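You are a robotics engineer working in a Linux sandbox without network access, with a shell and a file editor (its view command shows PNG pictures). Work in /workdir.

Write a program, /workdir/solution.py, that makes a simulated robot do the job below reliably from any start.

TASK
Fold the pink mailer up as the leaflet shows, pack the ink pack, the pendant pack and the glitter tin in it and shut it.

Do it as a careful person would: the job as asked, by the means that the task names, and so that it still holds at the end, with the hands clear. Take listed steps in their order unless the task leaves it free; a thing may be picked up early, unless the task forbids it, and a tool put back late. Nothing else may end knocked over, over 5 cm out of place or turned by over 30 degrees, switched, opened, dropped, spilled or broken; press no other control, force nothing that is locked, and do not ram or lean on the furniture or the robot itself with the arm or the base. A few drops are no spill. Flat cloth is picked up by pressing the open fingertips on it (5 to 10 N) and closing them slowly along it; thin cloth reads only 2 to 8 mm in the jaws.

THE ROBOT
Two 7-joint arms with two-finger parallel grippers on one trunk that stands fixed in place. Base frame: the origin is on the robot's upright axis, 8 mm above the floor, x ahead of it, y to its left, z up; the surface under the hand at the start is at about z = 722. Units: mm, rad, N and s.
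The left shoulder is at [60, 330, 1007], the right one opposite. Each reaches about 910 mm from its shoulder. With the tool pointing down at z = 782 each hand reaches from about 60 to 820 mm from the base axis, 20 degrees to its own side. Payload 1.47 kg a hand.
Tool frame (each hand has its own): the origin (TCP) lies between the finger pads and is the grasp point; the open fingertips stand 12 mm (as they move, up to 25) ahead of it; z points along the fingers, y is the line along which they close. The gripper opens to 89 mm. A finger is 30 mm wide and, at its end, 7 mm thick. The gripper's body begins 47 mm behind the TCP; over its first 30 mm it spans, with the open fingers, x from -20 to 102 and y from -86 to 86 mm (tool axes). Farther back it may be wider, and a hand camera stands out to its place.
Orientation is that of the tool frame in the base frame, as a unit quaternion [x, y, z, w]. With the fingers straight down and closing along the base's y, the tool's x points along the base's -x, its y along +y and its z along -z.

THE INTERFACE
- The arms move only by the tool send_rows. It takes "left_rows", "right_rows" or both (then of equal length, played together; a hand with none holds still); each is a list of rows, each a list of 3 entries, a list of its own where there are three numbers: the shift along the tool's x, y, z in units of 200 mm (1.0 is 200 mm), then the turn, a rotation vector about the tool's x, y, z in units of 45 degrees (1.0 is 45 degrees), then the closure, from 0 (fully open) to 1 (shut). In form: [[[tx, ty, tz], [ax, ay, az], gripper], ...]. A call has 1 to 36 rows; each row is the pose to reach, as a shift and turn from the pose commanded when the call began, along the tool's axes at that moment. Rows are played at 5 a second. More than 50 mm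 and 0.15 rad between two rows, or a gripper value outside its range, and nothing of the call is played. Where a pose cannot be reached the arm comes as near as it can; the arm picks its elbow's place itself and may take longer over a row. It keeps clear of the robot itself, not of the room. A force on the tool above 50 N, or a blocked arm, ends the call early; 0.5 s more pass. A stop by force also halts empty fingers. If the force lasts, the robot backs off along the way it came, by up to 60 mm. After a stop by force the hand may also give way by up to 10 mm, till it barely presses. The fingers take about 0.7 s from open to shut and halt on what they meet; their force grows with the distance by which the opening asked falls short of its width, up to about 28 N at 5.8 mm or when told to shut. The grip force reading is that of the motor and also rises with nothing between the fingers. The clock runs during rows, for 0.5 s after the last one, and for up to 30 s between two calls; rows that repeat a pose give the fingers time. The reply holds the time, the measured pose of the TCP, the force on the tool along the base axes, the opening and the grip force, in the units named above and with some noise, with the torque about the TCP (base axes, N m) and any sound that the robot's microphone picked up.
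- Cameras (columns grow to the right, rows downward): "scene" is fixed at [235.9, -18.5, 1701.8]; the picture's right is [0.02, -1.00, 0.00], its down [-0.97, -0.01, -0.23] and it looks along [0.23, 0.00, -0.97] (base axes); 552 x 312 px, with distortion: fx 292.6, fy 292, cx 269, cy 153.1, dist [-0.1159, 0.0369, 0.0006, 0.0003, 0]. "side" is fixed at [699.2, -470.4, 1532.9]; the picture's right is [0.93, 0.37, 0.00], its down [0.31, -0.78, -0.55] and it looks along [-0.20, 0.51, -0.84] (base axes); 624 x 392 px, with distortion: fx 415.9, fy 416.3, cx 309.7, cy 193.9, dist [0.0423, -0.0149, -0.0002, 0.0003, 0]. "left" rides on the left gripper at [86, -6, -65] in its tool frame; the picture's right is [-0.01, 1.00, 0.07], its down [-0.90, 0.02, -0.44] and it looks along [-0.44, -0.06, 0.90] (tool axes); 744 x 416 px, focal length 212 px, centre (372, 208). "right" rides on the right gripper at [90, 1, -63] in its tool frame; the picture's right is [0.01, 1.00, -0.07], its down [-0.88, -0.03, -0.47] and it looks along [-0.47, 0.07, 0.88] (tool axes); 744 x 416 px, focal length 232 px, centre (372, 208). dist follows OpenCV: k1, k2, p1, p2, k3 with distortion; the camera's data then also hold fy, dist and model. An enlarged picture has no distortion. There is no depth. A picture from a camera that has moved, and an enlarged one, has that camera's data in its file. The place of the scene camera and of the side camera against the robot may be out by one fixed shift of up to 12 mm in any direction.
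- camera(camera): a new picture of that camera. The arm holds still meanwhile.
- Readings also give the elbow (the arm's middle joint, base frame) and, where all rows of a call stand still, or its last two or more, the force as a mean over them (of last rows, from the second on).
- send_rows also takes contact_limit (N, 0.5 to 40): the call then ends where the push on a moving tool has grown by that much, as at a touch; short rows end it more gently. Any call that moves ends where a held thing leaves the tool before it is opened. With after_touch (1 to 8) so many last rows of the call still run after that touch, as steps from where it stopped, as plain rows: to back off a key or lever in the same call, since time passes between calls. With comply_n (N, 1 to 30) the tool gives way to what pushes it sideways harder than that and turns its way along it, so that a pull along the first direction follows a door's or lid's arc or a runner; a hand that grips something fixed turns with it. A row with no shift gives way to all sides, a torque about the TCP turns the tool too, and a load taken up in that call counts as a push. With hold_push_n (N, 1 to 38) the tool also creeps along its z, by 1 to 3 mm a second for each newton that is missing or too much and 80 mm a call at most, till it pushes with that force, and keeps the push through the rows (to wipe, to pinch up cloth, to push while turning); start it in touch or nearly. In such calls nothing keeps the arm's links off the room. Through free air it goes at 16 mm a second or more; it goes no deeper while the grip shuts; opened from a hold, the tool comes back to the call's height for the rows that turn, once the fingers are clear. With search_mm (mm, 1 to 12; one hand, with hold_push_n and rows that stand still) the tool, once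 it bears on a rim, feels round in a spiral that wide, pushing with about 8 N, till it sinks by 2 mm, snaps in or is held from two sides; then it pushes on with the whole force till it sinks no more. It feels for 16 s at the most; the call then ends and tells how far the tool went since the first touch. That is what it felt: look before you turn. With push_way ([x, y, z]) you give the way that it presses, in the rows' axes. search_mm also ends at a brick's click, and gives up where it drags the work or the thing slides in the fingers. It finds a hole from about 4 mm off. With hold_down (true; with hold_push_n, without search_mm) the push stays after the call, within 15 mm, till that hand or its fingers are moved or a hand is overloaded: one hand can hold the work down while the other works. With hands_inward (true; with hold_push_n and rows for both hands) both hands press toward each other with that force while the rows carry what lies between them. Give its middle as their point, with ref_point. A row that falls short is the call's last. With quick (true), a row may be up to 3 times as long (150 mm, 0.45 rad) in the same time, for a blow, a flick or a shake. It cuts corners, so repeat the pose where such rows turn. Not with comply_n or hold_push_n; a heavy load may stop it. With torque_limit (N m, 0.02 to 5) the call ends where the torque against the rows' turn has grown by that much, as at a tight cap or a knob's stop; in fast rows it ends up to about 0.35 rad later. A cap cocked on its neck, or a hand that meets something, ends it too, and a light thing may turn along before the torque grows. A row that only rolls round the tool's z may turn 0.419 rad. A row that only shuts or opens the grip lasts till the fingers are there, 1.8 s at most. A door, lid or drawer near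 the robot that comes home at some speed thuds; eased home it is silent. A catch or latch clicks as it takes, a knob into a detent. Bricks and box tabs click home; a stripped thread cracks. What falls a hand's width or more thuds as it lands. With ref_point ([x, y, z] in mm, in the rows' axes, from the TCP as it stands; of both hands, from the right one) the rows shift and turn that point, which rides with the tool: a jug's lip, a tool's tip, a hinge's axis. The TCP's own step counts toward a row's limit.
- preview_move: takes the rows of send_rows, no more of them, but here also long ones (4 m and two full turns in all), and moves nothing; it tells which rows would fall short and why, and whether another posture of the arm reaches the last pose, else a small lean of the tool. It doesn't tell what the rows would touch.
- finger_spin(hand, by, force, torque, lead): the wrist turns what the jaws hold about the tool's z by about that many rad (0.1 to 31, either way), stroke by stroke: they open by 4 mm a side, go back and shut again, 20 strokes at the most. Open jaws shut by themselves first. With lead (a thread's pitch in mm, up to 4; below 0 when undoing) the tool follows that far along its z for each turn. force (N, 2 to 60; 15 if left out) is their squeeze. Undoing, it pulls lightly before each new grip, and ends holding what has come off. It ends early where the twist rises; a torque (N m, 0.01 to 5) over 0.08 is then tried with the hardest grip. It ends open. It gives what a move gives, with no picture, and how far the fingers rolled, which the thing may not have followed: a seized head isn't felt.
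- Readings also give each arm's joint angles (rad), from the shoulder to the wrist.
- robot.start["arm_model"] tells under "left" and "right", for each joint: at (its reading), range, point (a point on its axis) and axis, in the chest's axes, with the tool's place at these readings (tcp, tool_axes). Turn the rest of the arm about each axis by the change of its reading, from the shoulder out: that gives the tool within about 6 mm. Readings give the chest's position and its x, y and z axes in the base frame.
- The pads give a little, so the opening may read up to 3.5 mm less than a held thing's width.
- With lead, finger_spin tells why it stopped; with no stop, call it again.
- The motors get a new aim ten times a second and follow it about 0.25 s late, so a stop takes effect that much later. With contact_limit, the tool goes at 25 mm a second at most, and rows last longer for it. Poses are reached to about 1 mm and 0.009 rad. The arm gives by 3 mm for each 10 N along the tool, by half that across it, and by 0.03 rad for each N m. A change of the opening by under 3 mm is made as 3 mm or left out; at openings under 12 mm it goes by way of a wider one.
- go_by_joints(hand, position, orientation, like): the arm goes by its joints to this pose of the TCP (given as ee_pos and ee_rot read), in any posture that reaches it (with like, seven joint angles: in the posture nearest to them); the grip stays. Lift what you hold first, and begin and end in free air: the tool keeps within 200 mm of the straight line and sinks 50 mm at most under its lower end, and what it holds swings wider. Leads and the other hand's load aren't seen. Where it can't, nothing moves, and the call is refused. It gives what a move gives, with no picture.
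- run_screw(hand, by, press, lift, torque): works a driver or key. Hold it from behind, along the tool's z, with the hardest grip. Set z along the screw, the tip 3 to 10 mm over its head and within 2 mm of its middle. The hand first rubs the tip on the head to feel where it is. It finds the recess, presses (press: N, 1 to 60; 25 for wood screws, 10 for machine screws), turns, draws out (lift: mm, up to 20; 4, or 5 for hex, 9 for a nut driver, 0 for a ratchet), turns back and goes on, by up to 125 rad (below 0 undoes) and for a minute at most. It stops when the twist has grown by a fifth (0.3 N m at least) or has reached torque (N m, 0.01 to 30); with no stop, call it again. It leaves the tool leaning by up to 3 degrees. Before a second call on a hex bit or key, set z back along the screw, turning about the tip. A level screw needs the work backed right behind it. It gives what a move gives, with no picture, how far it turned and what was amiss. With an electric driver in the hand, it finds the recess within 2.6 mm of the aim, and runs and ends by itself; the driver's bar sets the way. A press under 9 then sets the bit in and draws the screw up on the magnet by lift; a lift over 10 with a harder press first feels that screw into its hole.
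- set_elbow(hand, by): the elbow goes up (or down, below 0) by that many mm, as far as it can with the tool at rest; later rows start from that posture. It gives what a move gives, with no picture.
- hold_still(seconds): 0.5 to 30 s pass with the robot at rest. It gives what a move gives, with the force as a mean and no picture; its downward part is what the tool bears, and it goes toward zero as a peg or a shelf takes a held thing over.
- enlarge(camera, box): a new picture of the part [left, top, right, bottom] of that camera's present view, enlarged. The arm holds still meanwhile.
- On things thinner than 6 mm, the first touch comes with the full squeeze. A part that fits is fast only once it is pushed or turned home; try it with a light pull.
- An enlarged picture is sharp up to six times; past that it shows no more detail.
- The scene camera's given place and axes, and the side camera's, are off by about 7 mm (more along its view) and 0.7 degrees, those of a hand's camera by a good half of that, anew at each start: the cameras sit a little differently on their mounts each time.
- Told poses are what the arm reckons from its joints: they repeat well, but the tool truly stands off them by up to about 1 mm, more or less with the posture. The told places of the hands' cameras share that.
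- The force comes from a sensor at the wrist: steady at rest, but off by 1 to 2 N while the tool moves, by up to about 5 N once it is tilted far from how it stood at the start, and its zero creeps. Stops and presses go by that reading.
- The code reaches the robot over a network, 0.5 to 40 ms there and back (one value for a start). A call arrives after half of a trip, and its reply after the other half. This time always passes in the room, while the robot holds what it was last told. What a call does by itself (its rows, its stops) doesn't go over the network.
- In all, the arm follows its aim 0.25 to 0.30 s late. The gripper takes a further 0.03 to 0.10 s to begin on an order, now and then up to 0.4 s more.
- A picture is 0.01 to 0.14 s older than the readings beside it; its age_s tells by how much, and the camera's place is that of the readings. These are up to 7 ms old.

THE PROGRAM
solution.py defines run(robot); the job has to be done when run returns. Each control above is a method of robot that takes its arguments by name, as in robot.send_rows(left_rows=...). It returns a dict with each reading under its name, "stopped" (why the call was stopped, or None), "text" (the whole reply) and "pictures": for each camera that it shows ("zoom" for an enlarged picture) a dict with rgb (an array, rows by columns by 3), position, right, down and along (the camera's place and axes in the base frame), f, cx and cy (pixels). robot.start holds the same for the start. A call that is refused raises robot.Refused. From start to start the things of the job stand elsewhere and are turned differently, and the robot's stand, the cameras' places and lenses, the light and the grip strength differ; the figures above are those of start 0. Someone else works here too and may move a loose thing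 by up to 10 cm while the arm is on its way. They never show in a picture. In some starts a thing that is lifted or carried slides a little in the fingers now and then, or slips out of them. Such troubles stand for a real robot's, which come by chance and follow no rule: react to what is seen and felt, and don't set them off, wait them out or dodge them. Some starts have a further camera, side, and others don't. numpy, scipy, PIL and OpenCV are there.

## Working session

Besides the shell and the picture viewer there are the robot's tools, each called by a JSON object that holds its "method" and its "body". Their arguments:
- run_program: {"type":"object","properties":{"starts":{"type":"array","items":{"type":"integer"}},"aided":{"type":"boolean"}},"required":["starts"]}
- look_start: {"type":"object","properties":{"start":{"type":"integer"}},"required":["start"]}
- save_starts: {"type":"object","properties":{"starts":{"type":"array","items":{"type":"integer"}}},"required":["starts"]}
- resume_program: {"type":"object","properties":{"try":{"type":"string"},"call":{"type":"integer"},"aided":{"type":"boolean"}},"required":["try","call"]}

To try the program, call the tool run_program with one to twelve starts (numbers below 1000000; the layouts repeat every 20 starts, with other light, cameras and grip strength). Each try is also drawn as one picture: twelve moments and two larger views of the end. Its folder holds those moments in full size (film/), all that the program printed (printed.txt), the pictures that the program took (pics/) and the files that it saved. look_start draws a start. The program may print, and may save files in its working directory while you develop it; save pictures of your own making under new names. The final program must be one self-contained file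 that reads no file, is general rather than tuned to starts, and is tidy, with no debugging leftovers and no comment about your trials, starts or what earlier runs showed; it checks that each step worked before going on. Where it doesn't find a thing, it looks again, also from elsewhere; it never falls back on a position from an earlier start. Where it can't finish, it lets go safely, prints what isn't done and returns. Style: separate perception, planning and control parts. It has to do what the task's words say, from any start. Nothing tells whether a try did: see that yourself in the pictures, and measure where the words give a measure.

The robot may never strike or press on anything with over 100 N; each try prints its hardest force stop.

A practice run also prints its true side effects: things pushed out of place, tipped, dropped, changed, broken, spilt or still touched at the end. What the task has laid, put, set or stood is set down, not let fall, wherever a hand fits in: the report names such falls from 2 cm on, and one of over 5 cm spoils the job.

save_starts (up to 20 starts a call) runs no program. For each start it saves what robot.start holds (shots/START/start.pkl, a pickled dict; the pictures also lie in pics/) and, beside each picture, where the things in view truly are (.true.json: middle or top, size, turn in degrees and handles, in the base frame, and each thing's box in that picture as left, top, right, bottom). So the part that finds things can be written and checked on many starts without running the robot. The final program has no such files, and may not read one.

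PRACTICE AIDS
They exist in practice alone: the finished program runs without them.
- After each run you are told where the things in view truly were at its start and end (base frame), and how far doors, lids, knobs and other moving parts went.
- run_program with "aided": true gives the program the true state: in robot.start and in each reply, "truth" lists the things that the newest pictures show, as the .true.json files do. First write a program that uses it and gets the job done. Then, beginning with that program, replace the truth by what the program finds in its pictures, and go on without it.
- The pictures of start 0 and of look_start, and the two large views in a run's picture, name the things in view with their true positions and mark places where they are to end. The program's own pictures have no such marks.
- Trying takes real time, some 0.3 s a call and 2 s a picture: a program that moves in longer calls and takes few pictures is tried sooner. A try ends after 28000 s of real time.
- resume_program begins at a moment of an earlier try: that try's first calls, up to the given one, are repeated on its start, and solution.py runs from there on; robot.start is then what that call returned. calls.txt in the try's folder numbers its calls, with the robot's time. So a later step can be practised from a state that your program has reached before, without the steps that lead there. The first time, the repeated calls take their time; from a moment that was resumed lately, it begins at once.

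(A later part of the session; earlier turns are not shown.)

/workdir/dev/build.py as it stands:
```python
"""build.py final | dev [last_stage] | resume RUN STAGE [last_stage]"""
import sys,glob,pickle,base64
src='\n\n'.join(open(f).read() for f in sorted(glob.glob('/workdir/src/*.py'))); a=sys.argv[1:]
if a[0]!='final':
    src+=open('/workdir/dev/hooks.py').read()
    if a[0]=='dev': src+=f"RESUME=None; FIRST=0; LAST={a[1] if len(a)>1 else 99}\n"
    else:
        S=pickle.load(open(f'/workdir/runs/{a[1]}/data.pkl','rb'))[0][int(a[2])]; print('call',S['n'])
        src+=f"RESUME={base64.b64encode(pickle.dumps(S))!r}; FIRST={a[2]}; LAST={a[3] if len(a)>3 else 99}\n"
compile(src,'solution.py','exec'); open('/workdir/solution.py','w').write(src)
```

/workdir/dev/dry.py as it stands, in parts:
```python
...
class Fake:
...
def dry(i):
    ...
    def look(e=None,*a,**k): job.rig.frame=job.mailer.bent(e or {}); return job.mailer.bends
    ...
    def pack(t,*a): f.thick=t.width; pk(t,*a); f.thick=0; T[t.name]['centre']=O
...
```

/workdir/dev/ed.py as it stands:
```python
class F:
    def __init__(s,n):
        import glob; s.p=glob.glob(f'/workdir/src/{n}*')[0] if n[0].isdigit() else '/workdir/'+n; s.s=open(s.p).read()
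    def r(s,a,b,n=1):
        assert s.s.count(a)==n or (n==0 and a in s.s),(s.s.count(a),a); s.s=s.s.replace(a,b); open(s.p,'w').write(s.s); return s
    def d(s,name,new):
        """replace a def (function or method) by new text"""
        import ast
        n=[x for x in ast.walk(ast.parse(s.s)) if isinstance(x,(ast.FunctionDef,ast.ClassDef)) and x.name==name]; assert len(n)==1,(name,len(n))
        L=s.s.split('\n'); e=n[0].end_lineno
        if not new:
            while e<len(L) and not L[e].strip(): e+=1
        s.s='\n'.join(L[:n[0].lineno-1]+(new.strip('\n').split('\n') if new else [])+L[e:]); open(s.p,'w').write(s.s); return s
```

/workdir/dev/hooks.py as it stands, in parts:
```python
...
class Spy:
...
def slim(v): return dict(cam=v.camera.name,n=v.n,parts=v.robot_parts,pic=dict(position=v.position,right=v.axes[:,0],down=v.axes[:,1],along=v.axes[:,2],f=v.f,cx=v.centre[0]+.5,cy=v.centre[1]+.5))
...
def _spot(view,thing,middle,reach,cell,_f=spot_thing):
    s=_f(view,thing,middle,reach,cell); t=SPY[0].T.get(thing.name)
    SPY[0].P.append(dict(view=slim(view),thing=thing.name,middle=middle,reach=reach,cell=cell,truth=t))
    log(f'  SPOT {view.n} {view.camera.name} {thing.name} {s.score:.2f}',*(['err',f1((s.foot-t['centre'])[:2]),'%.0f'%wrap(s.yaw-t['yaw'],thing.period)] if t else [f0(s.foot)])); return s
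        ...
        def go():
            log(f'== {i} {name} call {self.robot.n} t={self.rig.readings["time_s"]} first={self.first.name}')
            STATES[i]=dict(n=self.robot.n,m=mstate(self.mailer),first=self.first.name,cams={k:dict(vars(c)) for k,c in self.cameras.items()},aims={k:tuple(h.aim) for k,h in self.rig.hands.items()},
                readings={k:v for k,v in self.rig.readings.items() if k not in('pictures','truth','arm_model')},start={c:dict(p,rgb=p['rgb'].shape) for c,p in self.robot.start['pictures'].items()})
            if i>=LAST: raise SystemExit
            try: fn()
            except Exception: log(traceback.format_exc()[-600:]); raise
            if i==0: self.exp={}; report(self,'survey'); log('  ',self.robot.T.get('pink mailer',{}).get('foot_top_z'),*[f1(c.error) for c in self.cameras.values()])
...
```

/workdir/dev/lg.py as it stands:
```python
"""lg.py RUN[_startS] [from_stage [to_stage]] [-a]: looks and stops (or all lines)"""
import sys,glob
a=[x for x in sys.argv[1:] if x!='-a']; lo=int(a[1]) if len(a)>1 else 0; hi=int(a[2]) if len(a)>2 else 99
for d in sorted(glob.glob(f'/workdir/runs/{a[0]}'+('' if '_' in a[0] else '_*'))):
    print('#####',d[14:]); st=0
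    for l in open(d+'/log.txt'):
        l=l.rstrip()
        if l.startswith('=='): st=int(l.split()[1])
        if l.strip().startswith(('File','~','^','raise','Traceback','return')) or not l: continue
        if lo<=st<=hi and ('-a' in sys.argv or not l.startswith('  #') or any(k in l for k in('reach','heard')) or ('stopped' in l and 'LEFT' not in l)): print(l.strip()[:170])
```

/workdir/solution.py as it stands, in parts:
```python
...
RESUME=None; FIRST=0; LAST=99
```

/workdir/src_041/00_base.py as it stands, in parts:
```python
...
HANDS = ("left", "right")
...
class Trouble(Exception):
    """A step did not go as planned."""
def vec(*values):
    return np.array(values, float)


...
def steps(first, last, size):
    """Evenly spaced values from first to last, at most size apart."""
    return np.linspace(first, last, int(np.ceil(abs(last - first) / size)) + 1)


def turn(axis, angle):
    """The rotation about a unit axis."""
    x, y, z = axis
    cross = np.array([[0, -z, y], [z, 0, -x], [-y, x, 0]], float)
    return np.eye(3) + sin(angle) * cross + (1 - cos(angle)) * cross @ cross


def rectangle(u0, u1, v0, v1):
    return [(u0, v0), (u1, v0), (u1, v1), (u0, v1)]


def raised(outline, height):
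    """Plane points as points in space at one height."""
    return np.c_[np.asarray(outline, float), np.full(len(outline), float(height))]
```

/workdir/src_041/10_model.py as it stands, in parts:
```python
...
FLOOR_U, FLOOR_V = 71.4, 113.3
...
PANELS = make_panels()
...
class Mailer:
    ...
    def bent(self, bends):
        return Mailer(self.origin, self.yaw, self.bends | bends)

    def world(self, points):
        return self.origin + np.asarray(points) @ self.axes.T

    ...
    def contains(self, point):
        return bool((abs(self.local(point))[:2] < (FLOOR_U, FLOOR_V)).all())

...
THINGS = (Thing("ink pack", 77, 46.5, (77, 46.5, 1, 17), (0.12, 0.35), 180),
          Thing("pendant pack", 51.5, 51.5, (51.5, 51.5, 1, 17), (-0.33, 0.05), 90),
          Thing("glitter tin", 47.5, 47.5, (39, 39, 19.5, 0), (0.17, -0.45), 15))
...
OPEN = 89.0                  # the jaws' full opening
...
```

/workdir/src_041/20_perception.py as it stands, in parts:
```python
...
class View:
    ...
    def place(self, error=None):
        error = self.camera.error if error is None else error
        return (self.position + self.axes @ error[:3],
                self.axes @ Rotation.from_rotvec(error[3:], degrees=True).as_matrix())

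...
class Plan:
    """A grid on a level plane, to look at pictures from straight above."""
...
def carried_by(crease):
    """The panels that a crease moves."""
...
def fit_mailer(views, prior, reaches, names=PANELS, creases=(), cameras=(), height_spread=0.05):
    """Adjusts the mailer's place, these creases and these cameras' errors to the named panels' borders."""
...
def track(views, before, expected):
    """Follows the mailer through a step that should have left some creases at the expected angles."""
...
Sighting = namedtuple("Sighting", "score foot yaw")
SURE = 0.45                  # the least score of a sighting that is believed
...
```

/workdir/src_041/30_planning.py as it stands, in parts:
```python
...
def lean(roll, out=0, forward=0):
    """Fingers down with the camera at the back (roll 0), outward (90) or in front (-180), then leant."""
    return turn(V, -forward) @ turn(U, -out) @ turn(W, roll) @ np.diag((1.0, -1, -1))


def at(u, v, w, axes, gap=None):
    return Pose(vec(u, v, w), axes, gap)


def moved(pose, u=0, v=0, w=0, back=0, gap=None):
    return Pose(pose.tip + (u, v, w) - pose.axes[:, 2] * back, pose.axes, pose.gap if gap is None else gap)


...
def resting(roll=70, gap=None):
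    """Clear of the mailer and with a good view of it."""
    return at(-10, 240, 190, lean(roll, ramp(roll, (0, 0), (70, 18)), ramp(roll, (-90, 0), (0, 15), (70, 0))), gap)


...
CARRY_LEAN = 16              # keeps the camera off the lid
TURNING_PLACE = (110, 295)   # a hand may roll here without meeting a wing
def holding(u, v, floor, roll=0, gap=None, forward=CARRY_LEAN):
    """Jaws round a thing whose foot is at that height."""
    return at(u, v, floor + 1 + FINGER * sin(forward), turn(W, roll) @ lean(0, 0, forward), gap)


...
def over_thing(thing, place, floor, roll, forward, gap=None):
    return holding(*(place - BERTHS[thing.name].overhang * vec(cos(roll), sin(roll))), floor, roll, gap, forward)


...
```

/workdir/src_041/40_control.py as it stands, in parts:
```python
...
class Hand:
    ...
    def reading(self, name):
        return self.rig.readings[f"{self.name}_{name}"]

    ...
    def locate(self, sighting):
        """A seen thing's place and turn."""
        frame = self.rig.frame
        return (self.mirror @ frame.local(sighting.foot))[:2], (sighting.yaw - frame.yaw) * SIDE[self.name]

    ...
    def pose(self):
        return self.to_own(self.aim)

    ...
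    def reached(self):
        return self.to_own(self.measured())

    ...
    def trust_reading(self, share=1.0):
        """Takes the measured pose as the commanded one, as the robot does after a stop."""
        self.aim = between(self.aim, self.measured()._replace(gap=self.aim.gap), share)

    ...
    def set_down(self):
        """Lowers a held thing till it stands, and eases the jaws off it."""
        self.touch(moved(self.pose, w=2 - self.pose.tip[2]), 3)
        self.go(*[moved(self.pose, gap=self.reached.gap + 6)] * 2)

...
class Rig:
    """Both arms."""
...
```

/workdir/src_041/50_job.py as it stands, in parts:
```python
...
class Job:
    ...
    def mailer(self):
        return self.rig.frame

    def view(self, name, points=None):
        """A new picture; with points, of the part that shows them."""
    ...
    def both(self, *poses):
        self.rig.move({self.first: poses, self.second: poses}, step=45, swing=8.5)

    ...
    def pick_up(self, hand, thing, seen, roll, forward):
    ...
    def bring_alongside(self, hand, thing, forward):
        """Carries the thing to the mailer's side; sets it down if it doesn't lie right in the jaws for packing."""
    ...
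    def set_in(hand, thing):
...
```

```bash
cd /workdir && python3 - <<'E'
exec(open('dev/ed.py').read())
v=F('20')
v.r('''def spot_thing(view, thing, middle, reach, cell):
    """The best match for a thing that lies within reach of middle, on that level."""
''','''def match_thing(view, thing, middle, reach, cell):
    """For each cell within reach of middle: how well the thing lying there fits the view, and at which turn."""
''')
v.r('''    grid, blur, found = Plan(np.zeros(3), 60, cell).points, 1.5 + cell, []
    for yaw in np.arange(0, thing.period if corner < 10 else 1, 3 * cell):
''','''    grid, blur, scores = Plan(np.zeros(3), 60, cell).points, 1.5 + cell, []
    yaws = np.arange(0, thing.period if corner < 10 else 1, 3 * cell)
    for yaw in yaws:
''')
v.r('''        _, score, _, best = cv2.minMaxLoc((within - around) * (printed / 0.12).clip(0, 1))
        found.append(Sighting(score, middle + vec(*best, 0) * cell - vec(reach, reach, 0), yaw))
    return max(found, key=lambda sighting: sighting.score)
''','''        scores.append((within - around) * (printed / 0.12).clip(0, 1))
    return np.max(scores, axis=0), yaws[np.argmax(scores, axis=0)]


def spot_thing(views, thing, middle, reach, cell):
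    """The best match for a thing on middle's level. Of several views, two from different places must agree on it."""
    scores, yaws = map(np.array, zip(*(match_thing(view, thing, middle, reach, cell) for view in views)))
    if len(views) > 1:
        nearby = [cv2.dilate(score, np.ones((7, 7))) for score in scores]
        agreed = np.max([np.minimum(nearby[i], nearby[k]) for i, k in combinations(range(len(views)), 2)
                         if np.linalg.norm(views[i].position - views[k].position) > 60], axis=0)
        scores = np.minimum(scores, agreed + scores / 20)
    best = _, row, column = np.unravel_index(scores.argmax(), scores.shape)
    return Sighting(scores[best], middle + vec(column, row, 0) * cell - vec(reach, reach, 0), yaws[best])
''')
v.r("def track(views, before, expected):","def track(views, before, expected, locked):")
v.r("for name in carried_by(crease)}\n    return fit_mailer(views, mailer, (8","for name in carried_by(crease)} - locked\n    return fit_mailer(views, mailer, (8")
F('00').r("from contextlib import suppress\n","from contextlib import suppress\nfrom itertools import combinations\n")
p=F('30')
p.r('''TURNING_PLACE = (110, 295)   # a hand may roll here without meeting a wing
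''','''LANE = 245                   # a hand passes the wings this far out
LOOKOUTS = (resting(0, OPEN), at(110, 290, 200, lean(0, 0, 40)), at(240, 240, 200, lean(0, 0, 30)))


def turning_place(u):
    """Where a hand may roll without meeting a wing: behind the lid or before it."""
    return vec(170 if u > FLOOR_U else -20, LANE)
''')
p.r("vec(*(TURNING_PLACE - place), 0)","vec(*(turning_place(place[0]) - place), 0)")
c=F('40')
c.r('''    def withdraw(self):''','''    def unwind(self):
        """Turns a wrist back that has flipped over, since that shortens the arm's reach."""
        if self.reading("joint angles")[5] < 0:
            self.go(at(-10, 260, 340, lean(0)))
            self.rig.readings = self.rig.robot.go_by_joints(
                hand=self.name, position=self.reading("ee_pos"), orientation=self.reading("ee_rot"),
                like=[*self.rig.robot.start[f"{self.name}_joint angles"][:6], 0.5])
            self.trust_reading()

    def withdraw(self):''')
j=F('50')
j.r("        self.first, self.second = self.rig.hands.values()\n","        self.first, self.second = self.rig.hands.values()\n        self.locked = set()      # the creases that can't move any more\n")
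j.r("track(views, self.mailer, expected)","track(views, self.mailer, expected, self.locked)")
j.r("self.mailer.bends), expected)","self.mailer.bends), expected, self.locked)")
j.r('''            raise Trouble("a side wall does not stay locked")
''','''            raise Trouble("a side wall does not stay locked")
        self.locked = set(PANELS) - {"floor", *carried_by("lid")}
        self.rig.frame = self.mailer.bent(dict.fromkeys(self.locked, 89.5))
''')
j.d('pack_things','''
    def pack_things(self):
        for thing in THINGS:
            is_in = False
            for attempt in range(8):
                table, sightings = self.find_things(thing)
                seen = sightings.pop(thing, None)
                if self.mailer.contains(seen.foot) if seen else is_in:
                    break
                if not seen or attempt == 7:
                    raise Trouble(f"the {thing.name} could not be " + ("packed" if seen else "found"))
                is_in = self.pack(thing, seen, sightings, table)
''')
j.d('find_things','''
    def find_things(self, wanted):
        """Looks from one place after another till the wanted thing shows; gives a view of the table and all sightings."""
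        views = []
        for hand in self.rig.hands.values():
            hand.unwind()
        for lookout in LOOKOUTS:
            self.both(lookout)
            if not views:
                self.look()
            views.append(self.view("scene", self.mailer.world(raised(rectangle(-150, 560, -480, 450), 0))))
            views += [self.view(name) for name in HANDS]
            sightings = {thing: spot_thing(views, thing, self.mailer.world((120, 0, 0)), 450, 3) for thing in THINGS}
            if sightings[wanted].score >= SURE:
                break
        if lookout is not LOOKOUTS[0]:
            self.both(*LOOKOUTS[1::-1])
        return views[0], {thing: seen for thing, seen in sightings.items() if seen.score >= SURE}
''')
j.r('''        if self.pick_up(hand, thing, seen, roll, forward) and self.bring_alongside(hand, thing, forward):
            self.set_in(hand, thing)
        hand.go(resting(0, OPEN))
''','''        is_in = (self.pick_up(hand, thing, seen, roll, forward) and self.bring_alongside(hand, thing, forward)
                 and self.set_in(hand, thing))
        hand.go(moved(hand.pose, w=120 - hand.pose.tip[2]), resting(0, OPEN))
        return is_in
''')
j.r('''        hand.go(*(holding(*TURNING_PLACE, 90, angle, OPEN) for angle in steps(0, roll, 60)),
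                over_thing(thing, hand.locate(seen)[0], 55, roll, forward))
''','''        place = hand.locate(seen)[0]
        turning = turning_place(place[0])
        hand.go(*(holding(*turning, 120, angle, OPEN) for angle in steps(0, roll, 60)),
                over_thing(thing, place, 55, roll, forward))
''')
j.r("spot_thing(self.view(hand.name), thing","spot_thing([self.view(hand.name)], thing",2)
j.r("holding(*TURNING_PLACE, 28, angle, forward=forward)","holding(*turning, 28, angle, forward=forward)")
j.r('''        if forward == CARRY_LEAN:
            hand.go(holding(30, 260, 28), holding(-20, 230, 28))
''','''        hand.go(holding(20, LANE, 28, forward=forward), holding(-20, 215, 28, forward=forward))
        if forward == CARRY_LEAN:
''')
j.r("overhang - 20, 230, 28","overhang - 20, 215, 28")
j.r('''        if hand.reached.gap > hand.aim.gap + 4:
            hand.set_down()
''','''        is_held = hand.is_holding
        if is_held:
            hand.set_down()
''')
j.r("holding(-28, v, 100))\n","holding(-28, v, 100))\n        return is_held\n")
j.r("return hand.reached.gap > hand.aim.gap + 4","return hand.is_holding")
j.r("[wing] > 86","[wing] > 74")
c.r('''    @property
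    def shoulder(self):''','''    @property
    def is_holding(self):
        """Whether one of the things keeps the jaws apart."""
        return self.reached.gap > max(30, self.aim.gap + 4)

    @property
    def shoulder(self):''')
c.r("if self.reached.gap > max(30, self.aim.gap + 4):\n            self.set_down()","if self.is_holding:\n            self.set_down()")
h=F('dev/hooks.py')
h.r("def _spot(view,thing","def _spot(views,thing").r("s=_f(view,thing,middle,reach,cell);","view=views[0]; s=_f(views,thing,middle,reach,cell);").r("dict(view=slim(view),","dict(views=[slim(v) for v in views],").r("{view.camera.name} {thing.name}","{view.camera.name}{len(views)} {thing.name}")
h.r("if RESUME: spy.start|=RESUME['readings']","if RESUME: spy.start|=RESUME['readings']\n    if RESUME: Rig.__init__=lambda self,robot,_f=Rig.__init__:(_f(self,robot),setattr(self,'readings',dict(robot.start)),robot.start.update({h+'_joint angles':[1,-.3,-.5,2.1,-.2,1.3,-2.6] for h in HANDS}))[0]")
F('dev/dry.py').r("    def hold_still","    def go_by_joints(s,**k): return s.r\n    def hold_still")
E
cd dev; python3 dry.py a all 489,40,2 | grep "near 1[0-5]\|near [0-9][0-9]@\|far\| [aA] "; for i in 3 10 19; do python3 dry.py c $i | grep "pick_up\|bring\|find_th\|pack"; done; cd ..; python3 dev/build.py resume 041_start15 8
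```

```text
attempt:248 near 154@18F 172@0F;
call 229
```

{"method": "run_program", "body": {"starts": []}}

```text
refused: 1 to 12 whole numbers below 1000000
```

{"method": "resume_program", "body": {"try": "041_start15", "call": 229, "aided": true}}

```text
start 15: the program ran to its end; ended at 642 s after 261 calls; force stops 0; side effects: none; picture: runs/042_start15/film.png
truly, at the start (base frame, mm): pink mailer middle [459.0, -84.0, 725.0], turned -69.0 degrees; ink pack middle [740.0, -228.0, 732.0], turned 148.0 degrees; pink mailer inside top [463.0, -83.0, 726.0], turned -69.0 degrees; pendant pack middle [733.0, 229.0, 732.0], turned 35.0 degrees; glitter tin middle [501.0, 207.0, 731.0], turned 138.0 degrees; pink mailer front wall middle [361.0, -123.0, 725.0], turned to 0.0 degrees (shut 90.0, open 0.0); pink mailer right front ear middle [414.0, -255.0, 725.0], turned to -0.0 degrees (shut 90.0, open 0.0); pink mailer right outer wall middle [513.0, -222.0, 725.0], turned to 0.0 degrees (shut 90.0, open 0.0); pink mailer left inner wall middle [378.0, 122.0, 725.0], turned to 0.0 degrees (shut 90.0, open 0.0); pink mailer right wall top middle [526.0, -256.0, 725.0], turned to 0.0 degrees (shut 90.0, open 0.0); pink mailer left wall top middle [392.0, 88.0, 725.0], turned to 0.0 degrees (shut 90.0, open 0.0); pink mailer left back ear middle [504.0, 86.0, 725.0], turned to 0.0 degrees (shut 90.0, open 0.0); pink mailer right inner wall middle [540.0, -291.0, 725.0], turned to 0.0 degrees (shut 90.0, open 0.0); pink mailer left outer wall middle [405.0, 53.0, 725.0], turned to 0.0 degrees (shut 90.0, open 0.0); pink mailer right back ear middle [608.0, -179.0, 725.0], turned to 0.0 degrees (shut 90.0, open 0.0); pink mailer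 back wall middle [557.0, -46.0, 725.0], turned to -0.0 degrees (shut 90.0, open 0.0)
truly, at the end (base frame, mm): pink mailer middle [447.0, -94.0, 725.0], turned -87.0 degrees; ink pack middle [444.0, -131.0, 735.0], turned -177.0 degrees; pink mailer inside top [451.0, -94.0, 726.0], turned -87.0 degrees; pendant pack middle [476.0, -58.0, 735.0], turned 3.0 degrees; glitter tin middle [417.0, -58.0, 734.0], turned -175.0 degrees; pink mailer left wall top middle [442.0, 16.0, 793.0], turned to 86.7 degrees (shut 90.0, open 0.0); pink mailer right wall top middle [453.0, -204.0, 793.0], turned to 90.3 degrees (shut 90.0, open 0.0); pink mailer left outer wall middle [441.0, 20.0, 759.0], turned to 89.6 degrees (shut 90.0, open 0.0); pink mailer right outer wall middle [453.0, -207.0, 759.0], turned to 89.6 degrees (shut 90.0, open 0.0); pink mailer left inner wall middle [442.0, 12.0, 760.0], turned to 92.7 degrees (shut 90.0, open 0.0); pink mailer left lid wing middle [441.0, 6.0, 765.0], turned to 95.5 degrees (shut 90.0, open 0.0); pink mailer right front ear middle [414.0, -206.0, 758.0], turned to 89.6 degrees (shut 90.0, open 0.0); pink mailer right inner wall middle [453.0, -200.0, 759.0], turned to 89.1 degrees (shut 90.0, open 0.0); pink mailer left front ear middle [402.0, 14.0, 758.0], turned to 89.6 degrees (shut 90.0, open 0.0); pink mailer right lid wing middle [452.0, -192.0, 765.0], turned to 98.4 degrees (shut 90.0, open 0.0); pink mailer left back ear middle [480.0, 18.0, 757.0], turned to 89.6 degrees (shut 90.0, open 0.0)
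truly, parts that move: pink mailer front wall turns from 90 (shut) to 0 (open) degrees: 0 at the start, 0 to 140.5 on the way, 89.2 at the end; pink mailer right front ear turns from 90 (shut) to 0 (open) degrees: -0 at the start, -9.9 to 90 on the way, 89.6 at the end; pink mailer right outer wall turns from 90 (shut) to 0 (open) degrees: 0 at the start, 0 to 90.4 on the way, 89.6 at the end; pink mailer left inner wall turns from 90 (shut) to 0 (open) degrees: 0 at the start, 0 to 109.2 on the way, 92.7 at the end; pink mailer right wall top turns from 90 (shut) to 0 (open) degrees: 0 at the start, -0.2 to 90.6 on the way, 90.3 at the end; pink mailer left wall top turns from 90 (shut) to 0 (open) degrees: 0 at the start, 0 to 88.3 on the way, 86.7 at the end; pink mailer left back ear turns from 90 (shut) to 0 (open) degrees: 0 at the start, -10.6 to 90 on the way, 89.6 at the end; pink mailer right inner wall turns from 90 (shut) to 0 (open) degrees: 0 at the start, 0 to 108.7 on the way, 89.1 at the end
The mailer is folded, packed and shut.
```

```bash
cd /workdir && python3 dev/lg.py 042 | cut -c1-110; head -8 runs/042_start15/q.txt | cut -c1-70; grep -n "go_by" -B1 runs/042_start15/calls.txt; python3 dev/build.py dev
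```

```text
##### 042_start15
== 8 packing the things call 229 t=330.0 first=left
#235 LOOK find_things c0.79 441,-92,722 19.5 err 0.8,-0.9 -0.5
SPOT 236 scene3 ink pack 0.31 err 0.1,-0.5 -4
SPOT 236 scene3 pendant pack 0.04 err -1.9,-1.5 1
SPOT 236 scene3 glitter tin 0.71 err -0.9,-0.5 -3
SPOT 236 scene6 ink pack 0.92 err 0.1,-0.5 -4
SPOT 236 scene6 pendant pack 0.86 err 1.1,-1.5 1
SPOT 236 scene6 glitter tin 0.95 err -0.9,-0.5 -3
SPOT 245 right1 ink pack 0.94 err 0.1,-0.5 -1
SPOT 247 right1 ink pack 0.94 err 0.1,-0.5 -1
#256 LOOK bring_alongside c0.75 434,-95,722 16.4 err 1.0,-0.6 0.4
SPOT 257 right1 ink pack 0.13 err -45.8,-1.5 -2
#265 LOOK find_things c0.79 434,-95,722 16.4 err 1.3,-0.5 0.4
SPOT 266 scene3 ink pack 0.82 err -0.5,-0.2 -2
SPOT 266 scene3 pendant pack 0.04 err -0.5,-2.2 1
SPOT 266 scene3 glitter tin 0.54 err 0.5,-1.2 -3
SPOT 270 right1 ink pack 0.93 err -0.5,-0.2 1
SPOT 272 right1 ink pack 0.93 err -0.5,-0.2 1
#282 LOOK find_things c0.79 418,-101,722 7.5 err 0.5,-1.6 0.5
SPOT 283 scene3 ink pack 0.82 err -1.4,-0.8 -2
SPOT 283 scene3 pendant pack 0.04 err -1.4,-1.8 1
SPOT 283 scene3 glitter tin 0.57 err -0.4,-0.8 -3
SPOT 287 right1 ink pack 0.94 err -1.4,0.2 1
SPOT 289 right1 ink pack 0.94 err -0.4,0.2 1
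#302 LOOK find_things c0.82 418,-100,722 7.5 err 1.0,-1.3 0.5
SPOT 303 scene3 ink pack 0.87 err -0.8,-1.6 2
SPOT 303 scene3 pendant pack 0.04 err -0.8,-1.6 1
SPOT 303 scene3 glitter tin 0.54 err 0.2,-0.6 -3
SPOT 307 right1 ink pack 0.93 err 0.2,0.4 -1
SPOT 309 right1 ink pack 0.95 err 0.2,0.4 -1
#317 LOOK bring_alongside c0.83 418,-100,722 7.6 err 0.9,-1.4 0.6
SPOT 318 right1 ink pack 0.71 err 0.4,-0.3 1
#328 LOOK find_things c0.83 418,-100,722 7.5 err 1.0,-1.4 0.5
SPOT 329 scene3 ink pack 0.94 err -0.9,1.4 1
SPOT 329 scene3 pendant pack 0.04 err -0.9,-1.6 1
SPOT 329 scene3 glitter tin 0.54 err 0.1,-0.6 -3
#335 LOOK find_things c0.83 418,-100,722 7.4 err 1.0,-1.3 0.4
SPOT 336 scene3 ink pack 0.94 err -0.8,-4.6 1
SPOT 336 scene3 pendant pack 0.04 err -0.8,-1.6 1
SPOT 336 scene3 glitter tin 0.55 err 0.2,-0.6 -3
SPOT 336 scene6 ink pack 0.94 err -0.8,-4.6 1
SPOT 336 scene6 pendant pack 0.89 err -0.8,-1.6 1
SPOT 336 scene6 glitter tin 0.96 err 0.2,-0.6 -3
SPOT 345 left1 pendant pack 0.95 err 0.2,-1.6 1
SPOT 347 left1 pendant pack 0.96 err 0.2,-1.6 1
#355 LOOK bring_alongside c0.82 418,-100,722 7.5 err 0.9,-1.0 0.5
SPOT 356 left1 pendant pack 0.71 err 0.2,-1.7 2
#367 LOOK find_things c0.82 419,-100,722 7.4 err 1.5,-1.5 0.4
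SPOT 368 scene3 ink pack 0.92 err -1.3,1.1 1
SPOT 368 scene3 pendant pack 0.94 err -2.3,2.1 1
SPOT 368 scene3 glitter tin 0.55 err 0.7,-0.9 -3
#374 LOOK find_things c0.83 419,-100,722 7.4 err 1.5,-1.4 0.4
SPOT 375 scene3 ink pack 0.92 err 1.7,-1.8 1
SPOT 375 scene3 pendant pack 0.94 err -2.3,2.2 1
SPOT 375 scene3 glitter tin 0.51 err -2.3,-0.8 -3
SPOT 379 left1 glitter tin 0.89 err -0.3,0.2 -3
SPOT 381 left1 glitter tin 0.25 err -131.3,33.2 -3
#388 LOOK find_things c0.82 419,-100,722 7.4 err 1.5,-1.1 0.4
SPOT 389 scene3 ink pack 0.92 err 1.6,-1.4 1
SPOT 389 scene3 pendant pack 0.94 err -2.4,2.6 1
SPOT 389 scene3 glitter tin 0.70 err 0.6,-3.4 -3
SPOT 393 left1 glitter tin 0.89 err -0.4,-0.4 -3
SPOT 395 left1 glitter tin 0.88 err -0.4,-0.4 -3
#403 LOOK bring_alongside c0.82 419,-100,722 7.5 err 1.5,-0.9 0.5
SPOT 404 left1 glitter tin 0.72 err -0.2,-1.1 5
#414 LOOK find_things c0.86 419,-100,722 7.3 err 1.5,-1.2 0.3
SPOT 415 scene3 ink pack 0.92 err 1.7,-1.7 1
SPOT 415 scene3 pendant pack 0.93 err -2.3,2.3 1
SPOT 415 scene3 glitter tin 0.92 err -1.3,2.3 5
== 9 bending the flap and the wings call 417 t=539.4 first=left
#420 LOOK bend_lid_flaps c0.85 419,-100,723 7.3 err 1.5,-1.2 0.3
#427 LOOK bend_flap c0.81 449,-97,723 0.3 err 1.9,-1.2 0.3
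#435 LOOK bend_flap c0.82 449,-94,723 0.3 err 0.6,2.1 0.3 TF=66
#441 LOOK sweep_wing c0.88 449,-94,723 0.2 err 0.7,2.2 0.2 RLW=56/58
#450 LOOK square_wing c0.90 448,-95,723 0.2 err 1.4,0.7 0.2 RLW=100/99
#457 LOOK grip_front_wall c0.82 449,-98,723 0.1 err 1.2,-1.6 0.1 FW=91/90 RIW=83/89
#463 LOOK sweep_wing c0.84 449,-98,723 -0.0 err 0.8,-2.2 -0.0 LLW=57/58 RIW=83/89
== 10 shutting the lid call 463 t=606.1 first=left
#471 LOOK leave_front_wall c0.87 451,-95,723 -0.6 err 1.6,1.9 0.4 FW=90/90 RIW=83/89
#476 LOOK shut_lid c0.84 448,-96,723 1.6 err 1.6,-0.0 -0.4 L=46/45
#490 LOOK shut_lid c0.91 449,-94,723 3.0 err 1.6,0.1 -0.0 L=89 RIW=83/89
230 find_things -0.693 0.517 1.785 1.695 2.641 -1.564 -1.677 0.572 -0.
231 find_things 0.625 -0.476 -0.051 2.147 -0.019 1.468 0.92 0.574 -0.2
232 find_things 0.574 -0.483 0.154 2.634 -0.202 0.869 1.178 0.574 -0.2
239 find_things 0.206 -0.515 0.243 2.775 -0.827 0.492 1.464 0.738 0.10
243 find_things 0.581 -0.482 0.15 2.628 -0.215 0.873 1.183 0.604 -0.24
244 pick_up 0.581 -0.482 0.15 2.628 -0.215 0.871 1.183 0.742 0.89 -0.7
246 pick_up 0.581 -0.482 0.15 2.628 -0.215 0.871 1.183 0.714 0.93 -0.6
248 pick_up 0.581 -0.482 0.15 2.628 -0.215 0.871 1.183 0.716 0.981 -0.
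230-230 333.2 s send_rows
231:231 337.6 s go_by_joints
```

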